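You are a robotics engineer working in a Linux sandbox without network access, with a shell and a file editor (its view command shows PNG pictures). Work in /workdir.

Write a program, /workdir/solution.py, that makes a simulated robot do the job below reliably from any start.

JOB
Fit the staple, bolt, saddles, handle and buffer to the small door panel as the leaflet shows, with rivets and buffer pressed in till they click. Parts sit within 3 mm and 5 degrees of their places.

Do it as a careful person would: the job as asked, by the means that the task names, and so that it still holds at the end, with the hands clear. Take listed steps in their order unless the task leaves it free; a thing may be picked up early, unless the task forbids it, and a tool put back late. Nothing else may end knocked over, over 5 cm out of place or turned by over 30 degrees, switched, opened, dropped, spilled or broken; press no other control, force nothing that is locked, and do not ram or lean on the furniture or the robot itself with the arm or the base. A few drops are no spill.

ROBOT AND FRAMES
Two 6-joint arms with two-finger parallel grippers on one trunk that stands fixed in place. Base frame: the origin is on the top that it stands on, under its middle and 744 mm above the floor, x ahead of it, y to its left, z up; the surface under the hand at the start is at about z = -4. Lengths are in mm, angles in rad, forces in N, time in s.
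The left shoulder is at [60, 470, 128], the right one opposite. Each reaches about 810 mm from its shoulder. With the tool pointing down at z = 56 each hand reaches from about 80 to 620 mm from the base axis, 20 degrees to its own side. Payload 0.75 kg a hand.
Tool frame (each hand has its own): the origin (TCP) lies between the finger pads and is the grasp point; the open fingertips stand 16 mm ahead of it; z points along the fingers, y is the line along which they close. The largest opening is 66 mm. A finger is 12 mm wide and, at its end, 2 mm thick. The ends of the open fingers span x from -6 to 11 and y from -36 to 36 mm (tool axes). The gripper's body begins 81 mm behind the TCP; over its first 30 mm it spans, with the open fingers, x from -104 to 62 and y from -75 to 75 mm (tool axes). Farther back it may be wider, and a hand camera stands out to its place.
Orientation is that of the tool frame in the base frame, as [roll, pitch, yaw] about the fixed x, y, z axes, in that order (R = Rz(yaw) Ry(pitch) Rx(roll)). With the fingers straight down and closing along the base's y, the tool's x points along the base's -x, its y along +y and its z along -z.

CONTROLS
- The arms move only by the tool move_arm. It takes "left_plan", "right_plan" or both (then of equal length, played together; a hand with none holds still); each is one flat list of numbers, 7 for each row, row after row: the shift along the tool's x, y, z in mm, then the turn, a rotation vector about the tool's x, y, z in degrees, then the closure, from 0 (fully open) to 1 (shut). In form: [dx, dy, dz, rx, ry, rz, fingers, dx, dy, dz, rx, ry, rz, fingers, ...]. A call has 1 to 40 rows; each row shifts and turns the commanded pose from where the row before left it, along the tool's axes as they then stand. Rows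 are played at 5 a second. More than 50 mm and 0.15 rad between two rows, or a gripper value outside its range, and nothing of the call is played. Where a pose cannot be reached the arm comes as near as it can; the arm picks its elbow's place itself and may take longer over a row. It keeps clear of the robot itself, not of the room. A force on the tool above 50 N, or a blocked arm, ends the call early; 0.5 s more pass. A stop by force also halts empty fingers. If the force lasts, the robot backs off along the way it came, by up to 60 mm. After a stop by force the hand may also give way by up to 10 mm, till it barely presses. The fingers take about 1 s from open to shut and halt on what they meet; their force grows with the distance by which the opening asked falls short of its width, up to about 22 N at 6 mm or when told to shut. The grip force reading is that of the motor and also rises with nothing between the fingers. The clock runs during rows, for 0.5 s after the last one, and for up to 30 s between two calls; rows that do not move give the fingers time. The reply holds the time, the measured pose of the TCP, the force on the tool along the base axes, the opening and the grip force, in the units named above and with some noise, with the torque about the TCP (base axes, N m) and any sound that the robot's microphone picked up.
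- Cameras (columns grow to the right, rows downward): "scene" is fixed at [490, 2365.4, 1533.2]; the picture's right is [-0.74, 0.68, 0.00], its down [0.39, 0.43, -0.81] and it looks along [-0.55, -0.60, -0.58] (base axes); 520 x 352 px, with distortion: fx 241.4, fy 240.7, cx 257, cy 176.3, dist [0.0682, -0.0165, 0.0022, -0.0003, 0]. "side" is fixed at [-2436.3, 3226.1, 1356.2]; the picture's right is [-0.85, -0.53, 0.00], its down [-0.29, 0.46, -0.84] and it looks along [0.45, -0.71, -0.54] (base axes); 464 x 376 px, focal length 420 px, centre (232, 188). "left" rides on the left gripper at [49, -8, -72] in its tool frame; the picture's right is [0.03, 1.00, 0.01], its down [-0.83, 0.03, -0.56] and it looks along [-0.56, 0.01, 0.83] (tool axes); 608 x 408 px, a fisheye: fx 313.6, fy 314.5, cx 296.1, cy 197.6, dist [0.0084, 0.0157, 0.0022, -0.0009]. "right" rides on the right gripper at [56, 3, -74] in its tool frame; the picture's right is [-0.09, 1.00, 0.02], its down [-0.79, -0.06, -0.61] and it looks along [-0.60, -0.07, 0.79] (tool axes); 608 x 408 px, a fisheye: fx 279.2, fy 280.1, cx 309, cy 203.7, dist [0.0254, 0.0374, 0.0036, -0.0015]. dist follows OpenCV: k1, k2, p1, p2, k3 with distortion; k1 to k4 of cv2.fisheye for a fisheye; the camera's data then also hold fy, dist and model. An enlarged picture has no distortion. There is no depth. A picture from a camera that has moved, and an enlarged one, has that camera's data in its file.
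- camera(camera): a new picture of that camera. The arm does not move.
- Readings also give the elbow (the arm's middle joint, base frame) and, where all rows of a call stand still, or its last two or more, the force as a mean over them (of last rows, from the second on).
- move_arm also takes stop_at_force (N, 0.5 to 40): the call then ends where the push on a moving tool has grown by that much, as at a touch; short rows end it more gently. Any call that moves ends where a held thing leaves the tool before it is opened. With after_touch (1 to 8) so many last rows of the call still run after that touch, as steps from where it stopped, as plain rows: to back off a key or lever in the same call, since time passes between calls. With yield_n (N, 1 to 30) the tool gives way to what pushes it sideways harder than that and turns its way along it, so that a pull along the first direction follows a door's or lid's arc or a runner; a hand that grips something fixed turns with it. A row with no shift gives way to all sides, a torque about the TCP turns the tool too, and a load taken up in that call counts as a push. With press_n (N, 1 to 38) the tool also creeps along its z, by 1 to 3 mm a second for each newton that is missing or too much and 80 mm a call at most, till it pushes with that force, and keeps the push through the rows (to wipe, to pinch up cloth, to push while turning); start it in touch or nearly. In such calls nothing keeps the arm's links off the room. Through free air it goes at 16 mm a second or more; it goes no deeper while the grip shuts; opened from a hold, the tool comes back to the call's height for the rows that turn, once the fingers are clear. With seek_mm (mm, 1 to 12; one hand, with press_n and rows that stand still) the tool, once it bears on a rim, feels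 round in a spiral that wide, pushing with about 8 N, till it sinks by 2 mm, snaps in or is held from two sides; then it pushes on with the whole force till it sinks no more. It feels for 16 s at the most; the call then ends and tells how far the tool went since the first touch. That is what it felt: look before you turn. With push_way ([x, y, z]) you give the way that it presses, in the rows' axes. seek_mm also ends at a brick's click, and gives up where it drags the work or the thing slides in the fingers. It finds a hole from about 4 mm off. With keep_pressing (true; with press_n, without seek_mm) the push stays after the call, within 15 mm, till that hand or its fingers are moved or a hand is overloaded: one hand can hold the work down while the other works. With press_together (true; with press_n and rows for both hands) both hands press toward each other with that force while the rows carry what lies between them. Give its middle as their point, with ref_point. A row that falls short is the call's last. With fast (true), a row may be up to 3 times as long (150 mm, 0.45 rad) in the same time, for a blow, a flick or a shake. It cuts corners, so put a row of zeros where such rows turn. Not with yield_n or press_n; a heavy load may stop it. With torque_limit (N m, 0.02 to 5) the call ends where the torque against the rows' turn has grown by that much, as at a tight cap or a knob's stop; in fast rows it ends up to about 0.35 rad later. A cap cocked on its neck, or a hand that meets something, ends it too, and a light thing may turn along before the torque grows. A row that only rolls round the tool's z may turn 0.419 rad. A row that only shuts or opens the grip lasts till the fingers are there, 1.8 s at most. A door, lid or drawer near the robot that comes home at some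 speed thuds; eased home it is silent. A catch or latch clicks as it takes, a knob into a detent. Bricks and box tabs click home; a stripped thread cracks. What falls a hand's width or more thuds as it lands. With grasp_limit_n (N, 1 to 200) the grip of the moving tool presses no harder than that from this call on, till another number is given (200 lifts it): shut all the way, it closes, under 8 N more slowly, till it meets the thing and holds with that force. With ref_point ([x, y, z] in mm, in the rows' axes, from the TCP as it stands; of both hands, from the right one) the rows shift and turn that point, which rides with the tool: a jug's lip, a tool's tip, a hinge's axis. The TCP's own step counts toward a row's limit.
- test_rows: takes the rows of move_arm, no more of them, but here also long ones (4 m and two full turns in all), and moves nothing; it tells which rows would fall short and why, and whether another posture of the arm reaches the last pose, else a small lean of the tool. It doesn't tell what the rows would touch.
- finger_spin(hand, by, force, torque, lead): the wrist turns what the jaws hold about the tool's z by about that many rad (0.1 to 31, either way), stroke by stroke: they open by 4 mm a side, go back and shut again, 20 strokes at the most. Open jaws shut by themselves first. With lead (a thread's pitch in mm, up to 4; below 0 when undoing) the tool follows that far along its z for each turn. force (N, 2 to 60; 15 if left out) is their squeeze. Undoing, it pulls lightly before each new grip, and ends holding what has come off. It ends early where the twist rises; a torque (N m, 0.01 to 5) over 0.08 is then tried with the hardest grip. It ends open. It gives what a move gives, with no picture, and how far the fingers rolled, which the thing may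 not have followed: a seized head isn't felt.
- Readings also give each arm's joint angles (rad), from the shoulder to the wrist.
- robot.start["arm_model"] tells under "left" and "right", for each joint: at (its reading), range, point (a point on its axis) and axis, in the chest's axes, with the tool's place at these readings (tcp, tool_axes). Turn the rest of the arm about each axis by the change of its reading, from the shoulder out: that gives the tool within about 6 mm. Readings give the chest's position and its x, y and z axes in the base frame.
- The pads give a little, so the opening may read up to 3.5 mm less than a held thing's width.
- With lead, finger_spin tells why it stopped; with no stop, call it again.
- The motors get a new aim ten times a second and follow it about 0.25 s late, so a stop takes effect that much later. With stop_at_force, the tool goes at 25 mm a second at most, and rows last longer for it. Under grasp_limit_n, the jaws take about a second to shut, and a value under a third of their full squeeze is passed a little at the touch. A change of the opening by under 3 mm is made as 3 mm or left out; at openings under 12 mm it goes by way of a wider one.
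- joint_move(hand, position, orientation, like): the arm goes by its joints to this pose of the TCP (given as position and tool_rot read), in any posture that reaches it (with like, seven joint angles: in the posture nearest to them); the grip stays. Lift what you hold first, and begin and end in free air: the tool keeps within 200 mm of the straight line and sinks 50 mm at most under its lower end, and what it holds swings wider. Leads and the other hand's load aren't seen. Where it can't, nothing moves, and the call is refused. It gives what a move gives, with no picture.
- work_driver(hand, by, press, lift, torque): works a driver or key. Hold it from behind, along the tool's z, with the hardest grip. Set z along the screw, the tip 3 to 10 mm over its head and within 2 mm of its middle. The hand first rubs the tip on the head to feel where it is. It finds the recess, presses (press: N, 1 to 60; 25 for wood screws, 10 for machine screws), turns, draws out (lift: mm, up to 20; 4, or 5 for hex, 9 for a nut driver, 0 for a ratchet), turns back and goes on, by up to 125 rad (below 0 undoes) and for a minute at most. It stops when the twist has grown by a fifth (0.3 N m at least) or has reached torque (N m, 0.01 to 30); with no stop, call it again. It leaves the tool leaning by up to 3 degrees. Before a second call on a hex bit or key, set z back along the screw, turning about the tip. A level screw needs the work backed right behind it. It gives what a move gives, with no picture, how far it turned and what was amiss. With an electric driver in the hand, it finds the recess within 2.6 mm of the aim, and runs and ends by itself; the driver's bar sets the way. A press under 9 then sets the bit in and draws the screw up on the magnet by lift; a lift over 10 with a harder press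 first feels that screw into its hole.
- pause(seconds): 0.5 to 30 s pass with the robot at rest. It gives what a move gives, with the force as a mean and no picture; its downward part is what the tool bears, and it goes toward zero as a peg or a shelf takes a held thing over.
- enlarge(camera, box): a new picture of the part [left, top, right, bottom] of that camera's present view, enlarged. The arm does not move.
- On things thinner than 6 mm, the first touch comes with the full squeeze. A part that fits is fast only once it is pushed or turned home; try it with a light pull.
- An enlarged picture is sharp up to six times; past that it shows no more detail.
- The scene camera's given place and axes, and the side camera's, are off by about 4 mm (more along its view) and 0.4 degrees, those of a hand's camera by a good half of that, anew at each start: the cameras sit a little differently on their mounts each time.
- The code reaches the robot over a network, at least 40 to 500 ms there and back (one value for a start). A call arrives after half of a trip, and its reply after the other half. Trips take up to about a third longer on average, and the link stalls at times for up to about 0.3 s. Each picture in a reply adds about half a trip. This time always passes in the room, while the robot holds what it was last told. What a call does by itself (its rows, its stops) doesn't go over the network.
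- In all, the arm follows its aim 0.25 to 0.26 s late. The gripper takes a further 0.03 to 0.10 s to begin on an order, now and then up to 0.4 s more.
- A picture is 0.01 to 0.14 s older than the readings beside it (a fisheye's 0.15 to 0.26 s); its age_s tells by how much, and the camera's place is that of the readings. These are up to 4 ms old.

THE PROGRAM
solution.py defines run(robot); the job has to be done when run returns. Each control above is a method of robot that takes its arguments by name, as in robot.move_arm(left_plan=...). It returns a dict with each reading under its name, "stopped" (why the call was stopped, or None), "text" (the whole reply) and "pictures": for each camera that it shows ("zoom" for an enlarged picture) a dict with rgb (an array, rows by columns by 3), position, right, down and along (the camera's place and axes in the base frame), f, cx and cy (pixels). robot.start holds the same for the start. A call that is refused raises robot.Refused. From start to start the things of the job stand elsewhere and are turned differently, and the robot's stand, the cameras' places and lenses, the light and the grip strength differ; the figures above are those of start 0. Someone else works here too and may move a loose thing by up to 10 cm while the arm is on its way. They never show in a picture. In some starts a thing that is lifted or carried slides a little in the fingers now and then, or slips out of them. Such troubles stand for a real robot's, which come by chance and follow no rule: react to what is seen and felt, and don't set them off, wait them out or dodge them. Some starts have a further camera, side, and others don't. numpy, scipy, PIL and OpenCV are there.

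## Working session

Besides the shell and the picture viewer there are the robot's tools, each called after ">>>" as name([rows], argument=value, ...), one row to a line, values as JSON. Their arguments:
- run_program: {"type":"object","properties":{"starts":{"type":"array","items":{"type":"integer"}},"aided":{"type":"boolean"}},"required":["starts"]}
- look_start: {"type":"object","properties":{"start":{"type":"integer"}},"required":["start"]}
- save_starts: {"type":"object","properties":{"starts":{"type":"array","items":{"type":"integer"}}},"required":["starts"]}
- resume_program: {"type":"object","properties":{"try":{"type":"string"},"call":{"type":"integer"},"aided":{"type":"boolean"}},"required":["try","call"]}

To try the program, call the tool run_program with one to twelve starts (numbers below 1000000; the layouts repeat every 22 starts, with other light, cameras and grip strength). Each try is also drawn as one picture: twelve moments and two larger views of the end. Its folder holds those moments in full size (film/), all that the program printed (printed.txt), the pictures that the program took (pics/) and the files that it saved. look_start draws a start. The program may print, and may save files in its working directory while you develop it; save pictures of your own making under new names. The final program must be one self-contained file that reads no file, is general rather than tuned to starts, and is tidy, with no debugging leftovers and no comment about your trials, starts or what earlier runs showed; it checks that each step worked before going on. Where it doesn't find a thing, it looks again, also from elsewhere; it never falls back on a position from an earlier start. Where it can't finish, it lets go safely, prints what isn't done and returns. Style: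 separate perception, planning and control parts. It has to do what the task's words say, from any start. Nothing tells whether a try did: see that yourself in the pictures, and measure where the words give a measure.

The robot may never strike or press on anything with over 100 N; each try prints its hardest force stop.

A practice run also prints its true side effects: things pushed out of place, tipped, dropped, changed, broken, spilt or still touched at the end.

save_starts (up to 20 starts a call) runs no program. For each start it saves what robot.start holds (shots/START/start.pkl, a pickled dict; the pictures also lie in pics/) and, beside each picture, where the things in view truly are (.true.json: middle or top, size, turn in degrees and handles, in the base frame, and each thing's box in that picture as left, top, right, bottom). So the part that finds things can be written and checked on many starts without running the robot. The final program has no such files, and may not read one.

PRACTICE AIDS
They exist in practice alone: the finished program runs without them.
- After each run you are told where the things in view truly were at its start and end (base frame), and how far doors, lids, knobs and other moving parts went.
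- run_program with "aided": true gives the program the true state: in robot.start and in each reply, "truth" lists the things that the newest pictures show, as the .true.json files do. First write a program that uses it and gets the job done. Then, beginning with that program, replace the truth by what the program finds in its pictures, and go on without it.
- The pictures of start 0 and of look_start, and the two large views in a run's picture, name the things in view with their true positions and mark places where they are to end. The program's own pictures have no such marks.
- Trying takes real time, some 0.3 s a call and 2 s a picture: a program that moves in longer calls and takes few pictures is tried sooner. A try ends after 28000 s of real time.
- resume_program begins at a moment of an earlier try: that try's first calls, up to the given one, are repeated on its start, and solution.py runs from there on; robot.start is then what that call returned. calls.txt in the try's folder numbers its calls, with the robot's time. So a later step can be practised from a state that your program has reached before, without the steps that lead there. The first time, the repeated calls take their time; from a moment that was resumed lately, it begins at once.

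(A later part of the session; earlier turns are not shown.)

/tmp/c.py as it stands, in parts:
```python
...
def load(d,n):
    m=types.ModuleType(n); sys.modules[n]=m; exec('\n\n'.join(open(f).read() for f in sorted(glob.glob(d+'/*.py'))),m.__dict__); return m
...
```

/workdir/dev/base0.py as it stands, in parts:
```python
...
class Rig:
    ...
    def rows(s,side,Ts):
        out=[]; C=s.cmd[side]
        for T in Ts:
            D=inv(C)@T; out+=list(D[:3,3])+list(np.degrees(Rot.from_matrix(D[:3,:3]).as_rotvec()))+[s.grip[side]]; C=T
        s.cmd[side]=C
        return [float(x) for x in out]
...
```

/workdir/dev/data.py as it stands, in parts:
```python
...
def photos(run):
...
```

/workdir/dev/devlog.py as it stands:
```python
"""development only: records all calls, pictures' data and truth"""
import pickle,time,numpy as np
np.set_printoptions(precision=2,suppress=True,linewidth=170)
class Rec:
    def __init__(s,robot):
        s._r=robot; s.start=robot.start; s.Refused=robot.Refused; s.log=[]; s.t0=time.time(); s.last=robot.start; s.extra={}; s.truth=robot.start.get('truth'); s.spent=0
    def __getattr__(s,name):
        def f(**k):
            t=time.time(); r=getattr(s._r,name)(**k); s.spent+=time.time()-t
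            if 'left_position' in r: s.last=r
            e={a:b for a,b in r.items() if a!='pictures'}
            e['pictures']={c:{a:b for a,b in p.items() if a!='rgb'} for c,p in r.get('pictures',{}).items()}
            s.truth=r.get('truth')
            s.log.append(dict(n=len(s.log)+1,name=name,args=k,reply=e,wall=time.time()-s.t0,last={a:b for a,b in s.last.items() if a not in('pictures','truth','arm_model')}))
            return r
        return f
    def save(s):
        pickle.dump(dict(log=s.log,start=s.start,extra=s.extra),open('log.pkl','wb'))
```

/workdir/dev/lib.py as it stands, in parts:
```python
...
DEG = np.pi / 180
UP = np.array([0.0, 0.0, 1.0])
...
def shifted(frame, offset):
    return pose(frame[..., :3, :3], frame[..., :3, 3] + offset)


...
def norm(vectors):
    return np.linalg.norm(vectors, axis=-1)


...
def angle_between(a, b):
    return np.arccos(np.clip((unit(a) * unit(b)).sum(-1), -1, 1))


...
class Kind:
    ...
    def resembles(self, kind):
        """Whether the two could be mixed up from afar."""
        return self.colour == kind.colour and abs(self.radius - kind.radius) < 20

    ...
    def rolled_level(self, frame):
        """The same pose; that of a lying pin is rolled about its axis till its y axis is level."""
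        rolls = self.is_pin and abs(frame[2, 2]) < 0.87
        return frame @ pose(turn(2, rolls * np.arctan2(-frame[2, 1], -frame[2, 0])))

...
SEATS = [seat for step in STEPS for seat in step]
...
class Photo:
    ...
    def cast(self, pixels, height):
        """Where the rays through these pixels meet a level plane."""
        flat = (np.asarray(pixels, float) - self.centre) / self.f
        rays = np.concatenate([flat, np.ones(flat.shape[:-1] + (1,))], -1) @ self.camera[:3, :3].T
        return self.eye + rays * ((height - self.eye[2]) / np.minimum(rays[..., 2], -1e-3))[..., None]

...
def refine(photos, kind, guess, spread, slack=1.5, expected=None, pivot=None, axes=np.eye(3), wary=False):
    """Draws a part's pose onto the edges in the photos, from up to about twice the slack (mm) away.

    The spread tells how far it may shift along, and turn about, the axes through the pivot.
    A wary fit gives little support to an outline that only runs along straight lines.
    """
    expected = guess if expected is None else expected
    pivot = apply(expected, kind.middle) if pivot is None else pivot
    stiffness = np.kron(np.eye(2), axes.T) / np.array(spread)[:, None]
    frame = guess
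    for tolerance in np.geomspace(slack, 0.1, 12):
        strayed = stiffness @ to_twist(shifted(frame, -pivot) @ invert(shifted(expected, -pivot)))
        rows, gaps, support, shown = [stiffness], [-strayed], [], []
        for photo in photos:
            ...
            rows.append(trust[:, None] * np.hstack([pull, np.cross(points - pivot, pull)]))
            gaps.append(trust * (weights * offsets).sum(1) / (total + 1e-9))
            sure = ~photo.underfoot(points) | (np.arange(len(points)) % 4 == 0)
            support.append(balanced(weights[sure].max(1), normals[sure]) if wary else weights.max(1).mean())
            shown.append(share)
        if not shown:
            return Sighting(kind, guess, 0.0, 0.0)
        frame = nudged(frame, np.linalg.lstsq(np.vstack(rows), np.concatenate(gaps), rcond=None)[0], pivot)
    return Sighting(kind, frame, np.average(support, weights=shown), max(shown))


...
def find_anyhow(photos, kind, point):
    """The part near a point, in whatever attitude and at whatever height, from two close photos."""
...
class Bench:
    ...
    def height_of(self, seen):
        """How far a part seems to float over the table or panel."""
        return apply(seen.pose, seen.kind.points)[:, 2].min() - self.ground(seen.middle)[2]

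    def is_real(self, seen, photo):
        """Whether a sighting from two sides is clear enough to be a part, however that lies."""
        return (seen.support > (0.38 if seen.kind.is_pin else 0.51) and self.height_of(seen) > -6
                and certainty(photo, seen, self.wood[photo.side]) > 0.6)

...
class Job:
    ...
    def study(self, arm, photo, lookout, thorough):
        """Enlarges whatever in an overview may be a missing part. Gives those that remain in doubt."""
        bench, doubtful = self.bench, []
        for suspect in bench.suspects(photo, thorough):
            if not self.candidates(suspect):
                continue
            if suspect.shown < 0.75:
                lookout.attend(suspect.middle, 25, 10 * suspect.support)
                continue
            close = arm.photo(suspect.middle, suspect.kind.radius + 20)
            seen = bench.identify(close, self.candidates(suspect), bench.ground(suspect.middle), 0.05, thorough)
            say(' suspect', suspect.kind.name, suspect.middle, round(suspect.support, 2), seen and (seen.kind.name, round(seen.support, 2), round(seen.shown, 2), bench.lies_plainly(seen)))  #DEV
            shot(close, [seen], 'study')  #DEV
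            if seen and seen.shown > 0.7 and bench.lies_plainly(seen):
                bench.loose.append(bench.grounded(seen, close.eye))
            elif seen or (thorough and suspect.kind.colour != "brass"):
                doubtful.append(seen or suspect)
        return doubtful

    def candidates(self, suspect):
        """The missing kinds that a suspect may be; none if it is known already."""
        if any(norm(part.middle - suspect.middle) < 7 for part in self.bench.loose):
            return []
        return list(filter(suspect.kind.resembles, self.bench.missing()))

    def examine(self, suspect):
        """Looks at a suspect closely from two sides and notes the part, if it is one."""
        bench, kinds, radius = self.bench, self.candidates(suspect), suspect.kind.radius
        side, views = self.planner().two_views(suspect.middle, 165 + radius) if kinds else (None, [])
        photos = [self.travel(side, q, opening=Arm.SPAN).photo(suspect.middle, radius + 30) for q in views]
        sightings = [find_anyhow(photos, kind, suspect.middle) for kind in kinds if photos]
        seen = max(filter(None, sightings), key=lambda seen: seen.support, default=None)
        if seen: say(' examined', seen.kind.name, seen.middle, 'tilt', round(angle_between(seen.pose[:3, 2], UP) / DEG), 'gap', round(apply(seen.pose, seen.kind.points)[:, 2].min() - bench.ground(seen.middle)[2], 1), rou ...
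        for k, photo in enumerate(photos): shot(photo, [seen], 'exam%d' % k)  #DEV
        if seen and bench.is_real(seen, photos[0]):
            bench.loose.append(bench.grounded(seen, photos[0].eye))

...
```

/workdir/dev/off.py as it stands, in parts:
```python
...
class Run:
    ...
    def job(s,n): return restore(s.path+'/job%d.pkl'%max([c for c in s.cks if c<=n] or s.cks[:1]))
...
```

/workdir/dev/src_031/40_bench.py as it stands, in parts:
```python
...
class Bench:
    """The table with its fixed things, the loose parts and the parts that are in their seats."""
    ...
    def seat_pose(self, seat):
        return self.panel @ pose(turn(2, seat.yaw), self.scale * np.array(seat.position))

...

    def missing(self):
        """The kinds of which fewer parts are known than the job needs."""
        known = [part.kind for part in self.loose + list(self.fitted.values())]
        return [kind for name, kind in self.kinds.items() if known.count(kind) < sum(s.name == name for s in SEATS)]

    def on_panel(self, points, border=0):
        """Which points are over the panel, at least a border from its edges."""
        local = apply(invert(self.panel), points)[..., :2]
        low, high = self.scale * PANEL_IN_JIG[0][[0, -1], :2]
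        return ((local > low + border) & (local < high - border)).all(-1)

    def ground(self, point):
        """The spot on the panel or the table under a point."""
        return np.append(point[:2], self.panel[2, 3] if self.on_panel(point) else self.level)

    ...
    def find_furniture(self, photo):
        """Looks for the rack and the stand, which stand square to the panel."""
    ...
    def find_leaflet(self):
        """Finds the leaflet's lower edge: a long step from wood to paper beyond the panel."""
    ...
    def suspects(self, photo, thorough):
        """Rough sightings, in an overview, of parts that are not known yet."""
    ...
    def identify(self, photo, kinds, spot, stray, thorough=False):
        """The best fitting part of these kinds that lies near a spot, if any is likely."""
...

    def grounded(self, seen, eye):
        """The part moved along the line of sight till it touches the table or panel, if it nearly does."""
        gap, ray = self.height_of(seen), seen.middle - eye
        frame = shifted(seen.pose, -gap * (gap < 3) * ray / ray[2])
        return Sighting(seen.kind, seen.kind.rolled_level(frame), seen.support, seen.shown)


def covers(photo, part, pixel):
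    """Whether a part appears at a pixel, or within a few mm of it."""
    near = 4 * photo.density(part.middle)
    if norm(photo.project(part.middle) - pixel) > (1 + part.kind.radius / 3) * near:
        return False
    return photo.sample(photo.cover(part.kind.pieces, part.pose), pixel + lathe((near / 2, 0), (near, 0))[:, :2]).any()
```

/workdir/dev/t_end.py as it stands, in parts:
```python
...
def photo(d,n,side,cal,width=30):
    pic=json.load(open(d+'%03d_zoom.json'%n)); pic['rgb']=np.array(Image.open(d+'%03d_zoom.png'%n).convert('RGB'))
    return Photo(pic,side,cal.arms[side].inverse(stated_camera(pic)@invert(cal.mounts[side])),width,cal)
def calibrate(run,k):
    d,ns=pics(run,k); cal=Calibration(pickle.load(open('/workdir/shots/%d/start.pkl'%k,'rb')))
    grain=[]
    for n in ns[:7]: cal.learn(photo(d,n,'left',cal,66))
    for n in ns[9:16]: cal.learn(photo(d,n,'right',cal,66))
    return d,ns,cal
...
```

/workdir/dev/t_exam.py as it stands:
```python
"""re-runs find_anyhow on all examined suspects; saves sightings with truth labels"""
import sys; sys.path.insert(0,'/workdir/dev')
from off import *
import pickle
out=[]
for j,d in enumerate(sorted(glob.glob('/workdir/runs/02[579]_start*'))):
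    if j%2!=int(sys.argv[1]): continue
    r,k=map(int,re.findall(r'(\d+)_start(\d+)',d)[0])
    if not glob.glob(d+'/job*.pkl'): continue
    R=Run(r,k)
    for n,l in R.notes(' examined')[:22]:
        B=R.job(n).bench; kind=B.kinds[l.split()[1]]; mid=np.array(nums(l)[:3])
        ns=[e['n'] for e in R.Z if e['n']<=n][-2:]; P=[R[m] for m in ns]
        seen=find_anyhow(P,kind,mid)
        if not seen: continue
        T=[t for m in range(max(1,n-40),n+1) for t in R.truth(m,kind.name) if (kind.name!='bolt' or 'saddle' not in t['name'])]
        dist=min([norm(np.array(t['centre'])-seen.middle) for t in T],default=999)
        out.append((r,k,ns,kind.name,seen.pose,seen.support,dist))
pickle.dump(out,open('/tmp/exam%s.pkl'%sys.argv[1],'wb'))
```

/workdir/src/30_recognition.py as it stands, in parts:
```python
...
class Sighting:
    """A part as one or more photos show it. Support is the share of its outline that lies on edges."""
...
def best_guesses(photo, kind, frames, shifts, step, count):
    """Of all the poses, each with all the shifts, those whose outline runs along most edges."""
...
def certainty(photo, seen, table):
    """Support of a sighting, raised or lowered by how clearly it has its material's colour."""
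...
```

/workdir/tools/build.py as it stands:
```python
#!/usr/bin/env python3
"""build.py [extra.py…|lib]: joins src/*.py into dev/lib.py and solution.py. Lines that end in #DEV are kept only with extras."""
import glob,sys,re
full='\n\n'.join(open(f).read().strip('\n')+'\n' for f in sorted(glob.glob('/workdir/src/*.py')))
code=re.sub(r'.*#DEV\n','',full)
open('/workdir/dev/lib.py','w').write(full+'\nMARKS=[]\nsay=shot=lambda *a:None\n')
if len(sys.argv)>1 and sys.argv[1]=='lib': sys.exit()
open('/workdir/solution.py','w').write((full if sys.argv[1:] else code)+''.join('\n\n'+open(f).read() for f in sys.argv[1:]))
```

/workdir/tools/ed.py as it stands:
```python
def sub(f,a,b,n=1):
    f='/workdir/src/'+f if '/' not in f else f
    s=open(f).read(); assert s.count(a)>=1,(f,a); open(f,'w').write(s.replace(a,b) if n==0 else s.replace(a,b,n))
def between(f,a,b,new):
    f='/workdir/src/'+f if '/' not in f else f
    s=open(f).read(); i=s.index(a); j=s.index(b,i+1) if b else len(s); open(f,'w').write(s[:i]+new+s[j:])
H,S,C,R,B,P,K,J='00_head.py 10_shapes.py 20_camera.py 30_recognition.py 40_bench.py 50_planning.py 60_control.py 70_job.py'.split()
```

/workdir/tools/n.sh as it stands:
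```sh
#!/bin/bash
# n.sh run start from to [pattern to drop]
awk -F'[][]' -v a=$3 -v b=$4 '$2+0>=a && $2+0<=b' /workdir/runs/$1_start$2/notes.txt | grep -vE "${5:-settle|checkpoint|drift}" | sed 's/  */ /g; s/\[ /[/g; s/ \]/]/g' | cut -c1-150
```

```bash
cd /workdir && export OMP_NUM_THREADS=1; cp dev/src_031/30_recognition.py src/; python3 tools/build.py lib; sed -i "s#glob.glob('/workdir/runs/02\[579\]_start\*')#glob.glob('/workdir/runs/02[579]_start*')+glob.glob('/workdir/runs/030_start*')#" dev/t_exam.py; python3 dev/t_exam.py 0 & python3 dev/t_exam.py 1; wait; cat > dev/t_exam3.py <<'E'
import sys; sys.path.insert(0,'/workdir/dev')
from off import *
import pickle
E=sum((pickle.load(open('/tmp/exam%d.pkl'%i,'rb')) for i in (0,1)),[]); last=None; rows=[]
for r,k,ns,name,T,sup,dist in E:
    if (r,k)!=last: R=Run(r,k); last=(r,k); B=R.job(ns[0]).bench
    kind=B.kinds[name]; P=[R[m] for m in ns]; seen=Sighting(kind,T,sup,1)
    sc=[max([0]+[s for s,_ in best_guesses(p,kind,T[None],np.zeros((1,3)),1,1)]) for p in P]
    rows.append((kind.is_pin,dist<9,round(float(np.mean(sc)),2),round(float(min(sc)),2),r,k,ns[1],name,round(sup,2),round(certainty(P[0],seen,B.wood[P[0].side])-sup,2),'h',round(B.height_of(seen)),'tilt',round(angle_between(T[:3,2],UP)/DEG),'d',round(dist),'REAL'*bool(B.is_real(seen,P[0]))))
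pickle.dump(rows,open('/tmp/rows.pkl','wb'))
for pin in (0,1):
    F=sorted(x for x in rows if x[0]==pin and not x[1]); T=sorted(x for x in rows if x[0]==pin and x[1]); print('pin',pin,len(F),len(T))
    for x in F[-9:]+T[:9]: print(*x[1:])
E
python3 dev/t_exam3.py
```

```text
pin 0 41 39
False 0.69 0.54 29 52 309 staple 0.46 0.1 h 8 tilt 87 d 593 
False 0.69 0.67 29 46 296 saddle 0.34 -0.45 h -20 tilt 89 d 368 
False 0.71 0.55 29 52 156 staple 0.47 0.11 h 7 tilt 86 d 594 
False 0.72 0.71 29 52 272 staple 0.35 -0.42 h -29 tilt 83 d 72 
False 0.77 0.68 29 52 236 staple 0.38 0.25 h 7 tilt 90 d 663 
False 0.79 0.7 29 46 275 saddle 0.58 0.05 h -8 tilt 96 d 190 
False 0.85 0.85 30 74 125 bolt 0.67 0.24 h 2 tilt 9 d 9 REAL
False 0.89 0.88 27 45 65 saddle 0.81 0.2 h 0 tilt 1 d 9 REAL
False 0.91 0.89 25 30 89 bolt 0.58 0.25 h 2 tilt 7 d 9 REAL
True 0.61 0.6 29 46 84 saddle 0.49 0.25 h -2 tilt 12 d 2 
True 0.61 0.6 29 46 96 saddle 0.62 0.25 h -2 tilt 7 d 2 REAL
True 0.82 0.8 27 22 65 bolt 0.66 0.25 h 1 tilt 14 d 4 REAL
True 0.83 0.81 30 66 73 bolt 0.59 0.25 h 2 tilt 15 d 5 REAL
True 0.84 0.79 25 31 65 bolt 0.64 0.25 h 0 tilt 3 d 6 REAL
True 0.86 0.85 27 31 62 bolt 0.67 0.25 h 1 tilt 3 d 6 REAL
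True 0.86 0.86 25 10 67 bolt 0.69 0.25 h 0 tilt 2 d 5 REAL
True 0.87 0.86 25 27 74 bolt 0.57 0.25 h 4 tilt 4 d 5 REAL
True 0.87 0.87 30 73 57 bolt 0.65 0.25 h 0 tilt 4 d 4 REAL
pin 1 36 111
False 0.74 0.74 30 66 82 rivet 0.44 -0.36 h 0 tilt 74 d 353 
False 0.78 0.62 30 76 514 rivet 0.59 0.25 h 1 tilt 174 d 16 REAL
False 0.84 0.71 25 27 571 rivet 0.66 0.25 h 0 tilt 169 d 14 REAL
False 0.84 0.71 25 27 636 rivet 0.69 0.25 h 1 tilt 178 d 15 REAL
False 0.87 0.79 25 27 664 rivet 0.67 0.25 h 0 tilt 171 d 15 REAL
False 0.9 0.89 29 67 65 rivet 0.62 0.25 h -1 tilt 78 d 10 REAL
False 0.92 0.92 27 31 67 rivet 0.79 0.25 h 1 tilt 79 d 9 REAL
False 0.93 0.89 25 31 70 rivet 0.75 0.25 h 1 tilt 78 d 10 REAL
False 0.93 0.91 30 74 120 rivet 0.79 0.25 h 0 tilt 79 d 12 REAL
True 0.85 0.74 25 27 583 rivet 0.69 0.25 h -13 tilt 1 d 6 
True 0.86 0.83 30 73 73 rivet 0.58 0.2 h 0 tilt 80 d 4 REAL
True 0.88 0.87 30 72 67 rivet 0.7 0.25 h 1 tilt 78 d 4 REAL
True 0.89 0.85 27 32 74 rivet 0.64 0.25 h -1 tilt 79 d 1 REAL
True 0.89 0.88 30 71 68 rivet 0.64 0.24 h 0 tilt 79 d 6 REAL
True 0.89 0.88 30 73 62 rivet 0.66 0.2 h 0 tilt 78 d 4 REAL
True 0.89 0.89 30 71 288 rivet 0.57 0.16 h 1 tilt 80 d 5 REAL
True 0.9 0.86 30 72 59 rivet 0.62 0.25 h 0 tilt 79 d 4 REAL
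True 0.9 0.87 29 48 65 rivet 0.54 0.25 h 0 tilt 79 d 3 REAL
```

```bash
cd /workdir && export OMP_NUM_THREADS=1; cat > /tmp/e.py <<'E'
import sys; sys.path.insert(0,'/workdir/tools')
from ed import *
sub(R,'''    return Sighting(kind, frame, np.average(support, weights=shown), max(shown))
''','''    seen = Sighting(kind, frame, np.average(support, weights=shown), max(shown))
    if wary and kind.is_pin:
        for score, _ in best_guesses(photos[0], kind, frame[None], np.zeros((1, 3)), 1, 1):
            seen.support = max(seen.support, (seen.support + score - 0.26) / 2)
    return seen
''')
sub(R,'''    A wary fit gives little support to an outline that only runs along straight lines.
''','''    A wary fit gives little support to an outline that only runs along straight lines. It also heeds
    a pin's coarse edges of colour, since the fine ones fade into its shadow in dim light.
''')
sub(B,'''    def missing(self):''','''    def knows(self, seen):
        """Whether a sighting is that of a part which is noted already, loose or in its seat."""
        return (any(norm(part.middle - seen.middle) < 7 for part in self.loose)
                or any(part.kind.resembles(seen.kind) and norm((part.pose - seen.pose)[:2, 3]) < 7
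                       for part in self.fitted.values()))

    def add(self, seen, eye):
        """Notes a new loose part, moved along the line of sight onto the table or panel if it nearly touches."""
        gap, ray = self.height_of(seen), seen.middle - eye
        frame = shifted(seen.pose, -gap * (gap < 3) * ray / ray[2])
        if not self.knows(seen):
            self.loose.append(Sighting(seen.kind, seen.kind.rolled_level(frame), seen.support, seen.shown))

    def missing(self):''')
between(B,'\n    def grounded(','\n\ndef covers(','')
sub(J,'bench.loose.append(bench.grounded(seen, close.eye))','bench.add(seen, close.eye)')
sub(J,'bench.loose.append(bench.grounded(seen, photos[0].eye))','bench.add(seen, photos[0].eye)')
between(J,'        if any(norm(part.middle - suspect.middle) < 7','\n    def examine','''        return [] if self.bench.knows(suspect) else list(filter(suspect.kind.resembles, self.bench.missing()))
''')
E
python3 /tmp/e.py; python3 tools/build.py lib; tail -18 src/40_bench.py; cat > /tmp/a.py <<'E'
import sys; sys.path.insert(0,'/workdir/dev')
from t_end import *
d,ns,cal=calibrate(31,20); B=Bench(cal); K=B.kinds['rivet']; B.find_leaflet()
p=photo(d,46,'right',cal,66); B.find_furniture(p); S=B.suspects(p,False); print([round(s.support,2) for s in S])
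for n in (50,51,52,53,55,56,57):
    c=photo(d,n,'right',cal,66); pt=c.cast([320,320],B.level+4); s=min(S,key=lambda s:norm(s.middle-pt))
    print(n,round(B.identify(c,[s.kind],B.ground(s.middle),0.05).support,2),end=' ')
for seat in SEATS[:12]: B.fitted[seat]=Sighting(B.kinds[seat.name],B.seat_pose(seat),1,1)
for a,b,side in ((868,870,'right'),(1026,1028,'right'),(962,964,'right'),(893,895,'left'),(893,895,'right')):
    P=[photo(d,n,side,cal,66) for n in (a,b)]
    pt=P[0].cast([320,320],B.level+4)
    if B.on_panel(pt): pt=P[0].cast([320,320],cal.placing[2]+4)
    s=find_anyhow(P,K,pt); print(a,s.middle,round(s.support,2),B.is_real(s,P[0]),B.knows(s))
E
python3 /tmp/a.py; tools/n.sh 030 70 228 300 'checkpoint|drift'
```

```text
                and abs(angle_between(seen.pose[:3, 2], UP) - angle_between(kind.lying[:, 2], UP)) < 4 * DEG)

    def height_of(self, seen):
        """How far a part seems to float over the table or panel."""
        return apply(seen.pose, seen.kind.points)[:, 2].min() - self.ground(seen.middle)[2]

    def is_real(self, seen, photo):
        """Whether a sighting from two sides is clear enough to be a part, however that lies."""
        return (seen.support > (0.38 if seen.kind.is_pin else 0.51) and self.height_of(seen) > -6
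                and certainty(photo, seen, self.wood[photo.side]) > 0.6)


def covers(photo, part, pixel):
    """Whether a part appears at a pixel, or within a few mm of it."""
    near = 4 * photo.density(part.middle)
    if norm(photo.project(part.middle) - pixel) > (1 + part.kind.radius / 3) * near:
        return False
    return photo.sample(photo.cover(part.kind.pieces, part.pose), pixel + lathe((near / 2, 0), (near, 0))[:, :2]).any()
[np.float64(0.74), np.float64(0.7), np.float64(0.56), np.float64(0.55), np.float64(0.53), np.float64(0.52), np.float64(0.52), np.float64(0.52), np.float64(0.52), np.float64(0.51), np.float64(0.5)]
50 0.55 51 0.61 52 0.54 53 0.6 55 0.51 56 0.56 57 0.51 868 [ 427.23 -424.99   -1.98] 0.51 True False
1026 [ 427.04 -424.89   -1.72] 0.53 True False
962 [294.4  -71.98  18.38] 0.61 False True
893 [271.68 -14.86  35.36] 0.42 True False
893 [260.2   -3.76  17.95] 0.59 False True
[228] down [-0.29 0.47 -0.71] -2 7.6 [0.64, -0.62, 5.83]
[232] seated saddle [-0.44 -0.04 0.65 0.32 -0.32 0.51] 1.05 0.47 0.72
[232] move saddle 5 right True 2.4 [484.49 -119.61 -3.19] grip 8 to [372.64 -77.55 18.41] leeway 0
[234] pick moved [0.03 0.56 0.14] 0.6 0.8 1.0 0.77
[237] settle 2 [-0.66 -0.3 1.11]
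[238] at grip [-0.35 -0.84 -0.67] [-0.06, -0.12, 2.9]
[239] shut 13.2 14.5 [-0.15 -0.81 -0.46] 6
[243] held [-0.19 -0.86 -1.05 0.32 0.24 -0.61] 0.62 13.2
[245] settle 1 [-0.06 0.09 -0.67]
[246] down [-0.75 -0.66 3.4] 4 7.6 [0.17, 0.39, 1.12]
[249] settle 3 [0.04 0.77 -0.71]
[250] down [0.85 0.17 -0.51] -2 7.6 [-0.91, -1.49, 5.42]
[254] seated saddle [0.91 2.7 0.58 3.33 -1.03 1.24] 3.79 0.47 0.72
[257] seated saddle [0.84 2.83 0.6 2.84 -1.16 1.7] 4.11 0.51 0.76
[260] seated saddle [1.23 2.47 0.07 3.18 -0.27 1.8] 3.77 0.46 0.71
[264] seated saddle [-0.37 -0.13 0.05 0.09 0.08 1.05] 0.88 0.62 0.87
[264] SETBACK the saddle is not in its seat
[268] seated saddle [-0.4 -0.16 0.06 0.05 0.06 1.07] 0.93 0.6 0.85
[268] move saddle 5 right True 3.8 [373.2 -75.01 25.52] grip 2 to [372.64 -77.55 18.41] leeway 0
[272] pick moved [0.44 0.4 0.21] 0.9 0.64 1.0 0.51
[274] settle 1 [-0.78 -0.29 -0.53]
[275] at grip [-0.04 -0.24 0.28] [0.39, 0.89, 1.25]
[276] shut 13.2 14.5 [-0.11 -0.42 -0.53] 4
[280] held [0.07 0.17 0.81 0.91 0.88 -0.6] 0.55 13.2
[282] settle 1 [-0.18 0.07 -0.83]
[283] down [0.37 -0.21 5.63] 4 7.6 [0.34, 0.61, 0.92]
[283] settle 0 [0.37 -0.21 1.63]
[284] down [0.53 -0.65 -0.27] -2 7.6 [0.67, 1.2, 1.8]
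[288] seated saddle [0.47 0.42 -0.36 0.03 -0.04 0.4] 0.9 0.54 0.79
[292] seated saddle [-0.37 -0.07 0.07 0.06 0.06 1.22] 0.92 0.6 0.85
[292] move rivet 6 right True 3.0 [386.16 -194.44 -5.88] grip 2 to [387.77 28.36 25.6] leeway 0
[295] pick moved [-1.75 -0.56 0.12] 2.7 0.8 1.0 0.75
[298] settle 2 [0.48 0.24 -0.06]
[299] at grip [-0.52 -0.64 0.04] [-0.71, -2.26, 6.7]
[300] shut 8.8 10.4 [-0.28 -0.71 -0.02] 9
```

```bash
cd /workdir && python3 tools/build.py dev/devjob.py
```

```text
(no output)
```

>>> run_program(starts=[17,18,20,35,36,37,38,39,40,41,42,43], aided=true)

```text
start 17: the program ran to its end; ended at 1179 s after 608 calls; force stops 0; side effects: none; picture: runs/033_start17/film.png
truly, at the start (base frame, mm): wide-footed staple middle [484.0, -317.0, 4.0], turned -3.0 degrees; heavy hasp bolt middle [342.0, 320.0, -1.0], turned 100.0 degrees; bolt saddle middle [463.0, 41.0, -2.0], turned 65.0 degrees; bolt saddle middle [434.0, -215.0, -2.0], turned 87.0 degrees; pull handle middle [112.0, 329.0, 9.0], turned 102.0 degrees; brass rivet middle [434.0, -356.0, -5.0], turned -161.0 degrees; brass rivet middle [102.0, -173.0, -5.0], turned 25.0 degrees; brass rivet middle [393.0, -170.0, -5.0], turned -88.0 degrees; brass rivet middle [174.0, -273.0, -5.0], turned 141.0 degrees; brass rivet middle [134.0, -23.0, -5.0], turned 150.0 degrees; brass rivet middle [175.0, -328.0, -5.0], turned 5.0 degrees; brass rivet middle [86.0, -14.0, -5.0], turned 89.0 degrees; brass rivet middle [429.0, -162.0, -5.0], turned -94.0 degrees; rubber buffer middle [399.0, -265.0, 0.0], turned 131.0 degrees; small door panel middle [307.0, 35.0, 11.0], turned -83.0 degrees; door leaflet middle [610.0, 99.0, 115.0], turned -78.0 degrees
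truly, at the end (base frame, mm): wide-footed staple middle [298.0, -26.0, 34.0], turned -83.0 degrees; heavy hasp bolt middle [313.0, -30.0, 27.0], turned -83.0 degrees; bolt saddle middle [356.0, -71.0, 28.0], turned 96.0 degrees; bolt saddle middle [343.0, 40.0, 28.0], turned 97.0 degrees; pull handle middle [298.0, 119.0, 39.0], turned -83.0 degrees; brass rivet middle [320.0, 38.0, 17.0], turned -160.0 degrees; brass rivet middle [295.0, -2.0, 17.0], turned 142.0 degrees; brass rivet middle [244.0, 113.0, 17.0], turned -168.0 degrees; brass rivet middle [366.0, 43.0, 17.0], turned -167.0 degrees; brass rivet middle [379.0, -68.0, 17.0], turned -17.0 degrees; brass rivet middle [333.0, -74.0, 17.0], turned 165.0 degrees; brass rivet middle [352.0, 126.0, 17.0], turned 71.0 degrees; rubber buffer middle [250.0, -79.0, 23.0], turned -157.0 degrees; small door panel middle [308.0, 35.0, 11.0], turned -83.0 degrees
All parts are fitted, and the rivets and the buffer have clicked.

start 18: the program ran to its end; ended at 1487 s after 613 calls; force stops 0; side effects: none; picture: runs/033_start18/film.png
truly, at the start (base frame, mm): wide-footed staple middle [113.0, -313.0, 11.0], turned 84.0 degrees; heavy hasp bolt middle [530.0, 315.0, 4.0], turned -12.0 degrees; bolt saddle middle [451.0, -290.0, 5.0], turned 71.0 degrees; bolt saddle middle [354.0, -364.0, 5.0], turned 11.0 degrees; pull handle middle [265.0, 345.0, 17.0], turned 50.0 degrees; brass rivet middle [511.0, 1.0, 2.0], turned 55.0 degrees; brass rivet middle [289.0, -232.0, 2.0], turned 132.0 degrees; brass rivet middle [407.0, -477.0, 2.0], turned 140.0 degrees; brass rivet middle [114.0, -132.0, 2.0], turned 31.0 degrees; brass rivet middle [355.0, -282.0, 2.0], turned -171.0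 degrees; brass rivet middle [511.0, -51.0, 2.0], turned -72.0 degrees; brass rivet middle [251.0, -223.0, 2.0], turned 137.0 degrees; brass rivet middle [186.0, -255.0, 2.0], turned -84.0 degrees; rubber buffer middle [374.0, -428.0, 7.0], turned -54.0 degrees; hinge carton middle [304.0, 718.0, 5.0], turned -14.0 degrees
truly, at the end (base frame, mm): wide-footed staple middle [301.0, -101.0, 43.0], turned 86.0 degrees; heavy hasp bolt middle [316.0, -107.0, 36.0], turned -95.0 degrees; bolt saddle middle [360.0, -43.0, 36.0], turned 85.0 degrees; bolt saddle middle [351.0, -159.0, 36.0], turned 86.0 degrees; pull handle middle [331.0, 47.0, 49.0], turned -94.0 degrees; brass rivet middle [327.0, -157.0, 25.0], turned 105.0 degrees; brass rivet middle [375.0, -161.0, 25.0], turned -59.0 degrees; brass rivet middle [387.0, 43.0, 25.0], turned -69.0 degrees; brass rivet middle [299.0, -126.0, 25.0], turned -101.0 degrees; rubber buffer middle [242.0, -146.0, 31.0], turned 177.0 degrees; hinge carton middle [304.0, 718.0, 5.0], turned -14.0 degrees; small door panel middle [323.0, -41.0, 19.0], turned -94.0 degrees
Setback: the bolt is no longer where it was
Setback: the rivet cannot be set down as it sits in the hand
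All parts are fitted, and the rivets and the buffer have clicked.

start 20: the program ran to its end; ended at 1101 s after 598 calls; force stops 0; side effects: none; picture: runs/033_start20/film.png
truly, at the start (base frame, mm): heavy hasp bolt middle [384.0, 380.0, 8.0], turned 94.0 degrees; bolt saddle middle [473.0, -254.0, 1.0], turned -176.0 degrees; brass rivet middle [422.0, -428.0, -1.0], turned -14.0 degrees; brass rivet middle [163.0, -259.0, -1.0], turned 155.0 degrees; brass rivet middle [159.0, -174.0, -1.0], turned -167.0 degrees; brass rivet middle [378.0, -393.0, -1.0], turned 169.0 degrees; brass rivet middle [382.0, -143.0, -1.0], turned -171.0 degrees; brass rivet middle [422.0, -135.0, -1.0], turned 141.0 degrees; brass rivet middle [420.0, -38.0, -1.0], turned -13.0 degrees; brass rivet middle [386.0, -212.0, -1.0], turned -39.0 degrees; rubber buffer middle [352.0, -316.0, 3.0], turned 49.0 degrees
truly, at the end (base frame, mm): wide-footed staple middle [260.0, -29.0, 36.0], turned 96.0 degrees; heavy hasp bolt middle [275.0, -33.0, 29.0], turned -84.0 degrees; bolt saddle middle [304.0, 33.0, 30.0], turned 96.0 degrees; bolt saddle middle [315.0, -73.0, 30.0], turned -84.0 degrees; pull handle middle [263.0, 109.0, 41.0], turned -84.0 degrees; brass rivet middle [263.0, -53.0, 20.0], turned -74.0 degrees; brass rivet middle [293.0, -76.0, 20.0], turned -170.0 degrees; brass rivet middle [337.0, -71.0, 20.0], turned -9.0 degrees; brass rivet middle [326.0, 35.0, 20.0], turned -39.0 degrees; brass rivet middle [314.0, 114.0, 20.0], turned 15.0 degrees; rubber buffer middle [214.0, -80.0, 25.0], turned -164.0 degrees; small door panel middle [271.0, 28.0, 14.0], turned -84.0 degrees
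Setback: the saddle is no longer where it was
All parts are fitted, and the rivets and the buffer have clicked.

start 35: the program ran to its end; ended at 1151 s after 644 calls; force stops 0; side effects: none; picture: runs/033_start35/film.png
truly, at the start (base frame, mm): wide-footed staple middle [269.0, -448.0, 3.0], turned -100.0 degrees; heavy hasp bolt middle [482.0, 337.0, 9.0], turned -21.0 degrees; bolt saddle middle [381.0, -267.0, -2.0], turned -23.0 degrees; bolt saddle middle [485.0, -187.0, -2.0], turned 10.0 degrees; pull handle middle [285.0, 298.0, 8.0], turned -20.0 degrees; brass rivet middle [123.0, -90.0, -5.0], turned 73.0 degrees; brass rivet middle [315.0, -330.0, -5.0], turned -125.0 degrees; brass rivet middle [511.0, -103.0, -5.0], turned -54.0 degrees; brass rivet middle [473.0, 77.0, -5.0], turned -89.0 degrees; brass rivet middle [168.0, 35.0, -5.0], turned 73.0 degrees; brass rivet middle [175.0, -109.0, -5.0], turned -82.0 degrees; brass rivet middle [231.0, -217.0, -5.0], turned -86.0 degrees; rubber buffer middle [191.0, -143.0, -1.0], turned 94.0 degrees; hinge carton middle [299.0, 751.0, -1.0], turned -13.0 degrees
truly, at the end (base frame, mm): wide-footed staple middle [318.0, -62.0, 31.0], turned 87.0 degrees; heavy hasp bolt middle [332.0, -68.0, 25.0], turned -93.0 degrees; bolt saddle middle [370.0, -8.0, 26.0], turned -93.0 degrees; bolt saddle middle [365.0, -112.0, 26.0], turned 87.0 degrees; pull handle middle [341.0, 71.0, 37.0], turned -93.0 degrees; brass rivet middle [386.0, -113.0, 15.0], turned -48.0 degrees; brass rivet middle [343.0, -111.0, 15.0], turned 162.0 degrees; brass rivet middle [392.0, 69.0, 15.0], turned 35.0 degrees; brass rivet middle [320.0, -39.0, 15.0], turned 164.0 degrees; rubber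 buffer middle [266.0, -103.0, 21.0], turned 176.0 degrees; hinge carton middle [299.0, 751.0, -1.0], turned -13.0 degrees; small door panel middle [337.0, -8.0, 10.0], turned -93.0 degrees
Setback: the staple is no longer where it was
All parts are fitted, and the rivets and the buffer have clicked.

start 36: the program ran to its end; ended at 1164 s after 669 calls; force stops 0; side effects: none; picture: runs/033_start36/film.png
truly, at the start (base frame, mm): wide-footed staple middle [468.0, -401.0, 4.0], turned -138.0 degrees; heavy hasp bolt middle [321.0, 336.0, 6.0], turned 116.0 degrees; bolt saddle middle [492.0, -338.0, -2.0], turned 81.0 degrees; bolt saddle middle [387.0, -279.0, -2.0], turned -157.0 degrees; pull handle middle [78.0, 230.0, 9.0], turned 0.0 degrees; brass rivet middle [401.0, -198.0, -5.0], turned 172.0 degrees; brass rivet middle [364.0, -314.0, -5.0], turned -77.0 degrees; brass rivet middle [448.0, -281.0, -5.0], turned 26.0 degrees; brass rivet middle [125.0, -283.0, -5.0], turned 173.0 degrees; brass rivet middle [174.0, -318.0, -5.0], turned 69.0 degrees; brass rivet middle [180.0, -213.0, -5.0], turned 51.0 degrees; rubber buffer middle [163.0, -133.0, 0.0], turned -86.0 degrees; small door panel middle [289.0, -8.0, 11.0], turned -85.0 degrees; door leaflet middle [589.0, -53.0, 128.0], turned -85.0 degrees
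truly, at the end (base frame, mm): wide-footed staple middle [277.0, -68.0, 34.0], turned 95.0 degrees; heavy hasp bolt middle [292.0, -73.0, 27.0], turned -85.0 degrees; bolt saddle middle [334.0, -114.0, 28.0], turned -86.0 degrees; bolt saddle middle [324.0, -3.0, 28.0], turned -85.0 degrees; pull handle middle [282.0, 76.0, 40.0], turned -85.0 degrees; brass rivet middle [336.0, 81.0, 17.0], turned 101.0 degrees; brass rivet middle [279.0, -92.0, 17.0], turned -71.0 degrees; brass rivet middle [356.0, -113.0, 17.0], turned -19.0 degrees; brass rivet middle [347.0, -2.0, 17.0], turned 171.0 degrees; brass rivet middle [275.0, -44.0, 17.0], turned -167.0 degrees; brass rivet middle [228.0, 72.0, 17.0], turned -170.0 degrees; brass rivet middle [310.0, -117.0, 17.0], turned 174.0 degrees; rubber buffer middle [228.0, -119.0, 23.0], turned 142.0 degrees; small door panel middle [289.0, -8.0, 11.0], turned -85.0 degrees; hinge carton middle [151.0, 739.0, -1.0], turned -5.0 degrees
Setback: the staple is no longer where it was
All parts are fitted, and the rivets and the buffer have clicked.

start 37: the program ran to its end; ended at 1279 s after 650 calls; force stops 0; side effects: none; picture: runs/033_start37/film.png
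truly, at the start (base frame, mm): wide-footed staple middle [483.0, -310.0, 7.0], turned -117.0 degrees; heavy hasp bolt middle [231.0, 314.0, 2.0], turned -149.0 degrees; bolt saddle middle [425.0, -33.0, 0.0], turned -7.0 degrees; bolt saddle middle [342.0, -174.0, 0.0], turned -61.0 degrees; pull handle middle [464.0, 400.0, 12.0], turned -22.0 degrees; brass rivet middle [297.0, -310.0, -3.0], turned 61.0 degrees; brass rivet middle [399.0, -210.0, -3.0], turned -29.0 degrees; brass rivet middle [393.0, -263.0, -3.0], turned -95.0 degrees; brass rivet middle [128.0, -158.0, -3.0], turned 165.0 degrees; brass rivet middle [98.0, -246.0, -3.0], turned -155.0 degrees; brass rivet middle [187.0, -187.0, -3.0], turned 103.0 degrees; brass rivet middle [381.0, -393.0, -3.0], turned -158.0 degrees; brass rivet middle [436.0, -163.0, -3.0], turned -144.0 degrees; rubber buffer middle [76.0, -24.0, 3.0], turned 173.0 degrees
truly, at the end (base frame, mm): wide-footed staple middle [247.0, -31.0, 38.0], turned -85.0 degrees; heavy hasp bolt middle [262.0, -34.0, 31.0], turned -84.0 degrees; bolt saddle middle [306.0, -78.0, 32.0], turned 96.0 degrees; bolt saddle middle [294.0, 37.0, 32.0], turned -84.0 degrees; pull handle middle [249.0, 119.0, 44.0], turned 96.0 degrees; brass rivet middle [250.0, -55.0, 20.0], turned -89.0 degrees; brass rivet middle [283.0, -80.0, 20.0], turned 145.0 degrees; rubber buffer middle [197.0, -85.0, 27.0], turned 152.0 degrees; small door panel middle [258.0, 32.0, 14.0], turned -84.0 degrees; door leaflet middle [565.0, 56.0, 133.0], turned -86.0 degrees
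All parts are fitted, and the rivets and the buffer have clicked.

start 38: the program ran to its end; ended at 985 s after 565 calls; force stops 0; side effects: none; picture: runs/033_start38/film.png
truly, at the start (base frame, mm): wide-footed staple middle [137.0, -199.0, 6.0], turned 170.0 degrees; heavy hasp bolt middle [440.0, 452.0, 0.0], turned 168.0 degrees; bolt saddle middle [450.0, -170.0, 0.0], turned -154.0 degrees; bolt saddle middle [319.0, -269.0, 0.0], turned -2.0 degrees; pull handle middle [217.0, 239.0, 12.0], turned 93.0 degrees; brass rivet middle [220.0, -225.0, -2.0], turned -68.0 degrees; brass rivet middle [127.0, -70.0, -3.0], turned 119.0 degrees; brass rivet middle [401.0, -194.0, -3.0], turned -85.0 degrees; brass rivet middle [342.0, -188.0, -2.0], turned -67.0 degrees; brass rivet middle [436.0, 74.0, -2.0], turned 6.0 degrees; brass rivet middle [246.0, -417.0, -3.0], turned -62.0 degrees; brass rivet middle [126.0, -7.0, -3.0], turned 167.0 degrees; brass rivet middle [373.0, -354.0, -2.0], turned 132.0 degrees; rubber buffer middle [431.0, -463.0, 2.0], turned 39.0 degrees; small door panel middle [301.0, 17.0, 13.0], turned -87.0 degrees; door leaflet middle [577.0, 107.0, 122.0], turned -84.0 degrees
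truly, at the end (base frame, mm): wide-footed staple middle [288.0, -40.0, 36.0], turned -87.0 degrees; heavy hasp bolt middle [302.0, -45.0, 29.0], turned -87.0 degrees; bolt saddle middle [336.0, 21.0, 30.0], turned -87.0 degrees; bolt saddle middle [341.0, -88.0, 30.0], turned -88.0 degrees; pull handle middle [298.0, 100.0, 41.0], turned -87.0 degrees; brass rivet middle [287.0, -17.0, 19.0], turned -171.0 degrees; brass rivet middle [363.0, -87.0, 19.0], turned -12.0 degrees; brass rivet middle [313.0, 20.0, 19.0], turned 176.0 degrees; brass rivet middle [318.0, -89.0, 19.0], turned 158.0 degrees; brass rivet middle [245.0, 98.0, 19.0], turned 98.0 degrees; brass rivet middle [351.0, 103.0, 19.0], turned 40.0 degrees; brass rivet middle [289.0, -64.0, 19.0], turned -66.0 degrees; brass rivet middle [358.0, 22.0, 19.0], turned 179.0 degrees; rubber buffer middle [238.0, -89.0, 25.0], turned -165.0 degrees; door leaflet middle [578.0, 108.0, 122.0], turned -84.0 degrees; small door panel middle [302.0, 18.0, 13.0], turned -87.0 degrees
Setback: the saddle is no longer where it was
Setback: the left arm stopped in row 6 (left hand): the held thing left the tool; the commanded pose is now the measured one
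All parts are fitted, and the rivets and the buffer have clicked.

start 39: the program ran to its end; ended at 1252 s after 680 calls; force stops 0; side effects: none; picture: runs/033_start39/film.png
truly, at the start (base frame, mm): wide-footed staple middle [484.0, -317.0, 4.0], turned -3.0 degrees; heavy hasp bolt middle [342.0, 320.0, -1.0], turned 100.0 degrees; bolt saddle middle [463.0, 42.0, -2.0], turned 65.0 degrees; bolt saddle middle [434.0, -215.0, -2.0], turned 87.0 degrees; brass rivet middle [434.0, -359.0, -5.0], turned -110.0 degrees; brass rivet middle [104.0, -172.0, -5.0], turned 25.0 degrees; brass rivet middle [393.0, -171.0, -5.0], turned -87.0 degrees; brass rivet middle [173.0, -272.0, -5.0], turned 141.0 degrees; brass rivet middle [135.0, -22.0, -5.0], turned 99.0 degrees; brass rivet middle [176.0, -330.0, -5.0], turned -46.0 degrees; brass rivet middle [85.0, -13.0, -5.0], turned 141.0 degrees; rubber buffer middle [399.0, -264.0, 0.0], turned 131.0 degrees; hinge carton middle [146.0, 779.0, -1.0], turned -3.0 degrees; door leaflet middle [610.0, 99.0, 115.0], turned -78.0 degrees
truly, at the end (base frame, mm): wide-footed staple middle [298.0, -26.0, 34.0], turned -84.0 degrees; heavy hasp bolt middle [313.0, -29.0, 27.0], turned -83.0 degrees; bolt saddle middle [356.0, -71.0, 28.0], turned 97.0 degrees; bolt saddle middle [343.0, 40.0, 28.0], turned 97.0 degrees; pull handle middle [299.0, 119.0, 39.0], turned -83.0 degrees; brass rivet middle [295.0, -2.0, 17.0], turned -158.0 degrees; brass rivet middle [333.0, -74.0, 17.0], turned -167.0 degrees; brass rivet middle [379.0, -68.0, 17.0], turned -50.0 degrees; rubber buffer middle [250.0, -79.0, 23.0], turned 172.0 degrees; small door panel middle [308.0, 35.0, 11.0], turned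 -83.0 degrees
Setback: the rivet is no longer where it was
All parts are fitted, and the rivets and the buffer have clicked.

start 40: the program ran to its end; ended at 1065 s after 580 calls; force stops 0; side effects: none; picture: runs/033_start40/film.png
truly, at the start (base frame, mm): wide-footed staple middle [113.0, -313.0, 11.0], turned 84.0 degrees; heavy hasp bolt middle [531.0, 315.0, 4.0], turned -12.0 degrees; bolt saddle middle [451.0, -290.0, 5.0], turned 71.0 degrees; bolt saddle middle [354.0, -364.0, 5.0], turned 11.0 degrees; pull handle middle [265.0, 345.0, 17.0], turned 50.0 degrees; brass rivet middle [511.0, 0.0, 2.0], turned 107.0 degrees; brass rivet middle [289.0, -231.0, 2.0], turned 132.0 degrees; brass rivet middle [113.0, -132.0, 2.0], turned 31.0 degrees; brass rivet middle [354.0, -282.0, 2.0], turned -171.0 degrees; brass rivet middle [511.0, -50.0, 2.0], turned -21.0 degrees; brass rivet middle [252.0, -224.0, 2.0], turned 135.0 degrees; brass rivet middle [187.0, -254.0, 2.0], turned -32.0 degrees; rubber buffer middle [374.0, -428.0, 7.0], turned -54.0 degrees; hinge carton middle [304.0, 718.0, 5.0], turned -14.0 degrees; small door panel middle [323.0, -42.0, 19.0], turned -94.0 degrees
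truly, at the end (base frame, mm): wide-footed staple middle [302.0, -102.0, 43.0], turned 86.0 degrees; heavy hasp bolt middle [317.0, -108.0, 36.0], turned -95.0 degrees; bolt saddle middle [361.0, -43.0, 36.0], turned 85.0 degrees; bolt saddle middle [353.0, -160.0, 36.0], turned 85.0 degrees; pull handle middle [331.0, 46.0, 49.0], turned -94.0 degrees; brass rivet middle [328.0, -158.0, 25.0], turned -159.0 degrees; brass rivet middle [376.0, -161.0, 25.0], turned -32.0 degrees; brass rivet middle [300.0, -127.0, 25.0], turned -71.0 degrees; rubber buffer middle [242.0, -147.0, 31.0], turned 178.0 degrees; hinge carton middle [304.0, 718.0, 5.0], turned -14.0 degrees; small door panel middle [324.0, -42.0, 19.0], turned -94.0 degrees
All parts are fitted, and the rivets and the buffer have clicked.

start 41: the program ran to its end; ended at 1256 s after 647 calls; force stops 0; side effects: none; picture: runs/033_start41/film.png
truly, at the start (base frame, mm): wide-footed staple middle [297.0, -317.0, 12.0], turned 161.0 degrees; heavy hasp bolt middle [331.0, 298.0, 11.0], turned -75.0 degrees; bolt saddle middle [428.0, -241.0, 5.0], turned 105.0 degrees; brass rivet middle [411.0, -103.0, 3.0], turned -85.0 degrees; brass rivet middle [376.0, -46.0, 3.0], turned -81.0 degrees; brass rivet middle [403.0, -170.0, 3.0], turned -141.0 degrees; brass rivet middle [404.0, -348.0, 3.0], turned -26.0 degrees; brass rivet middle [156.0, -316.0, 3.0], turned 25.0 degrees; rubber buffer middle [267.0, -235.0, 8.0], turned 118.0 degrees
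truly, at the end (base frame, mm): wide-footed staple middle [211.0, -58.0, 43.0], turned -85.0 degrees; heavy hasp bolt middle [227.0, -62.0, 36.0], turned -85.0 degrees; bolt saddle middle [269.0, -105.0, 36.0], turned 95.0 degrees; bolt saddle middle [259.0, 9.0, 36.0], turned -85.0 degrees; pull handle middle [216.0, 91.0, 48.0], turned -85.0 degrees; brass rivet middle [283.0, 11.0, 25.0], turned -40.0 degrees; brass rivet middle [209.0, -33.0, 25.0], turned 71.0 degrees; brass rivet middle [160.0, 86.0, 25.0], turned -170.0 degrees; brass rivet middle [246.0, -107.0, 25.0], turned 10.0 degrees; brass rivet middle [213.0, -82.0, 25.0], turned -76.0 degrees; rubber buffer middle [161.0, -110.0, 31.0], turned -138.0 degrees; door leaflet middle [534.0, 39.0, 138.0], turned -85.0 degrees; small door panel middle [223.0, 4.0, 19.0], turned -85.0 degrees
All parts are fitted, and the rivets and the buffer have clicked.

start 42: the program ran to its end; ended at 1210 s after 629 calls; force stops 0; side effects: none; picture: runs/033_start42/film.png
truly, at the start (base frame, mm): wide-footed staple middle [92.0, -113.0, 7.0], turned -34.0 degrees; heavy hasp bolt middle [384.0, 380.0, 8.0], turned 94.0 degrees; bolt saddle middle [112.0, -14.0, 1.0], turned -131.0 degrees; bolt saddle middle [473.0, -254.0, 1.0], turned -176.0 degrees; brass rivet middle [422.0, -428.0, -1.0], turned -14.0 degrees; brass rivet middle [163.0, -259.0, -1.0], turned 155.0 degrees; brass rivet middle [159.0, -174.0, -1.0], turned -167.0 degrees; brass rivet middle [379.0, -391.0, -1.0], turned 118.0 degrees; brass rivet middle [381.0, -144.0, -1.0], turned -170.0 degrees; brass rivet middle [424.0, -134.0, -1.0], turned 90.0 degrees; brass rivet middle [419.0, -37.0, -1.0],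 turned 39.0 degrees; brass rivet middle [384.0, -213.0, -1.0], turned -90.0 degrees; rubber buffer middle [352.0, -316.0, 3.0], turned 49.0 degrees
truly, at the end (base frame, mm): wide-footed staple middle [262.0, -29.0, 36.0], turned 96.0 degrees; heavy hasp bolt middle [277.0, -33.0, 29.0], turned -84.0 degrees; bolt saddle middle [306.0, 33.0, 30.0], turned 95.0 degrees; bolt saddle middle [317.0, -73.0, 30.0], turned -84.0 degrees; pull handle middle [264.0, 109.0, 41.0], turned -84.0 degrees; brass rivet middle [295.0, -75.0, 20.0], turned 162.0 degrees; brass rivet middle [264.0, -52.0, 20.0], turned -60.0 degrees; rubber buffer middle [216.0, -79.0, 25.0], turned -164.0 degrees; small door panel middle [272.0, 29.0, 14.0], turned -84.0 degrees
Setback: the rivet cannot be set down as it sits in the hand
All parts are fitted, and the rivets and the buffer have clicked.

start 43: the program ran to its end; ended at 1424 s after 658 calls; force stops 0; side effects: none; picture: runs/033_start43/film.png
truly, at the start (base frame, mm): wide-footed staple middle [466.0, -208.0, 5.0], turned 113.0 degrees; heavy hasp bolt middle [372.0, 394.0, 1.0], turned 139.0 degrees; bolt saddle middle [385.0, -355.0, -1.0], turned -160.0 degrees; bolt saddle middle [482.0, -127.0, -1.0], turned 107.0 degrees; pull handle middle [186.0, 267.0, 11.0], turned -25.0 degrees; brass rivet middle [480.0, -59.0, -4.0], turned -100.0 degrees; brass rivet middle [144.0, -282.0, -4.0], turned -125.0 degrees; brass rivet middle [228.0, -258.0, -4.0], turned 97.0 degrees; brass rivet middle [132.0, -330.0, -4.0], turned -82.0 degrees; brass rivet middle [547.0, -334.0, -4.0], turned -9.0 degrees; brass rivet middle [273.0, -419.0, -4.0], turned -62.0 degrees; brass rivet middle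 [193.0, -340.0, -4.0], turned -34.0 degrees; brass rivet middle [345.0, -225.0, -4.0], turned 123.0 degrees; rubber buffer middle [156.0, -177.0, 1.0], turned -89.0 degrees; small door panel middle [315.0, 8.0, 13.0], turned -86.0 degrees
truly, at the end (base frame, mm): wide-footed staple middle [301.0, -54.0, 37.0], turned -86.0 degrees; heavy hasp bolt middle [317.0, -58.0, 30.0], turned -86.0 degrees; bolt saddle middle [352.0, 13.0, 30.0], turned 94.0 degrees; bolt saddle middle [359.0, -103.0, 30.0], turned -87.0 degrees; pull handle middle [310.0, 98.0, 43.0], turned -87.0 degrees; brass rivet middle [335.0, -105.0, 19.0], turned 144.0 degrees; rubber buffer middle [249.0, -106.0, 25.0], turned -162.0 degrees; small door panel middle [315.0, 9.0, 13.0], turned -86.0 degrees; hinge carton middle [193.0, 759.0, 0.0], turned 174.0 degrees
Setback: the saddle is not in its seat
All parts are fitted, and the rivets and the buffer have clicked.
```

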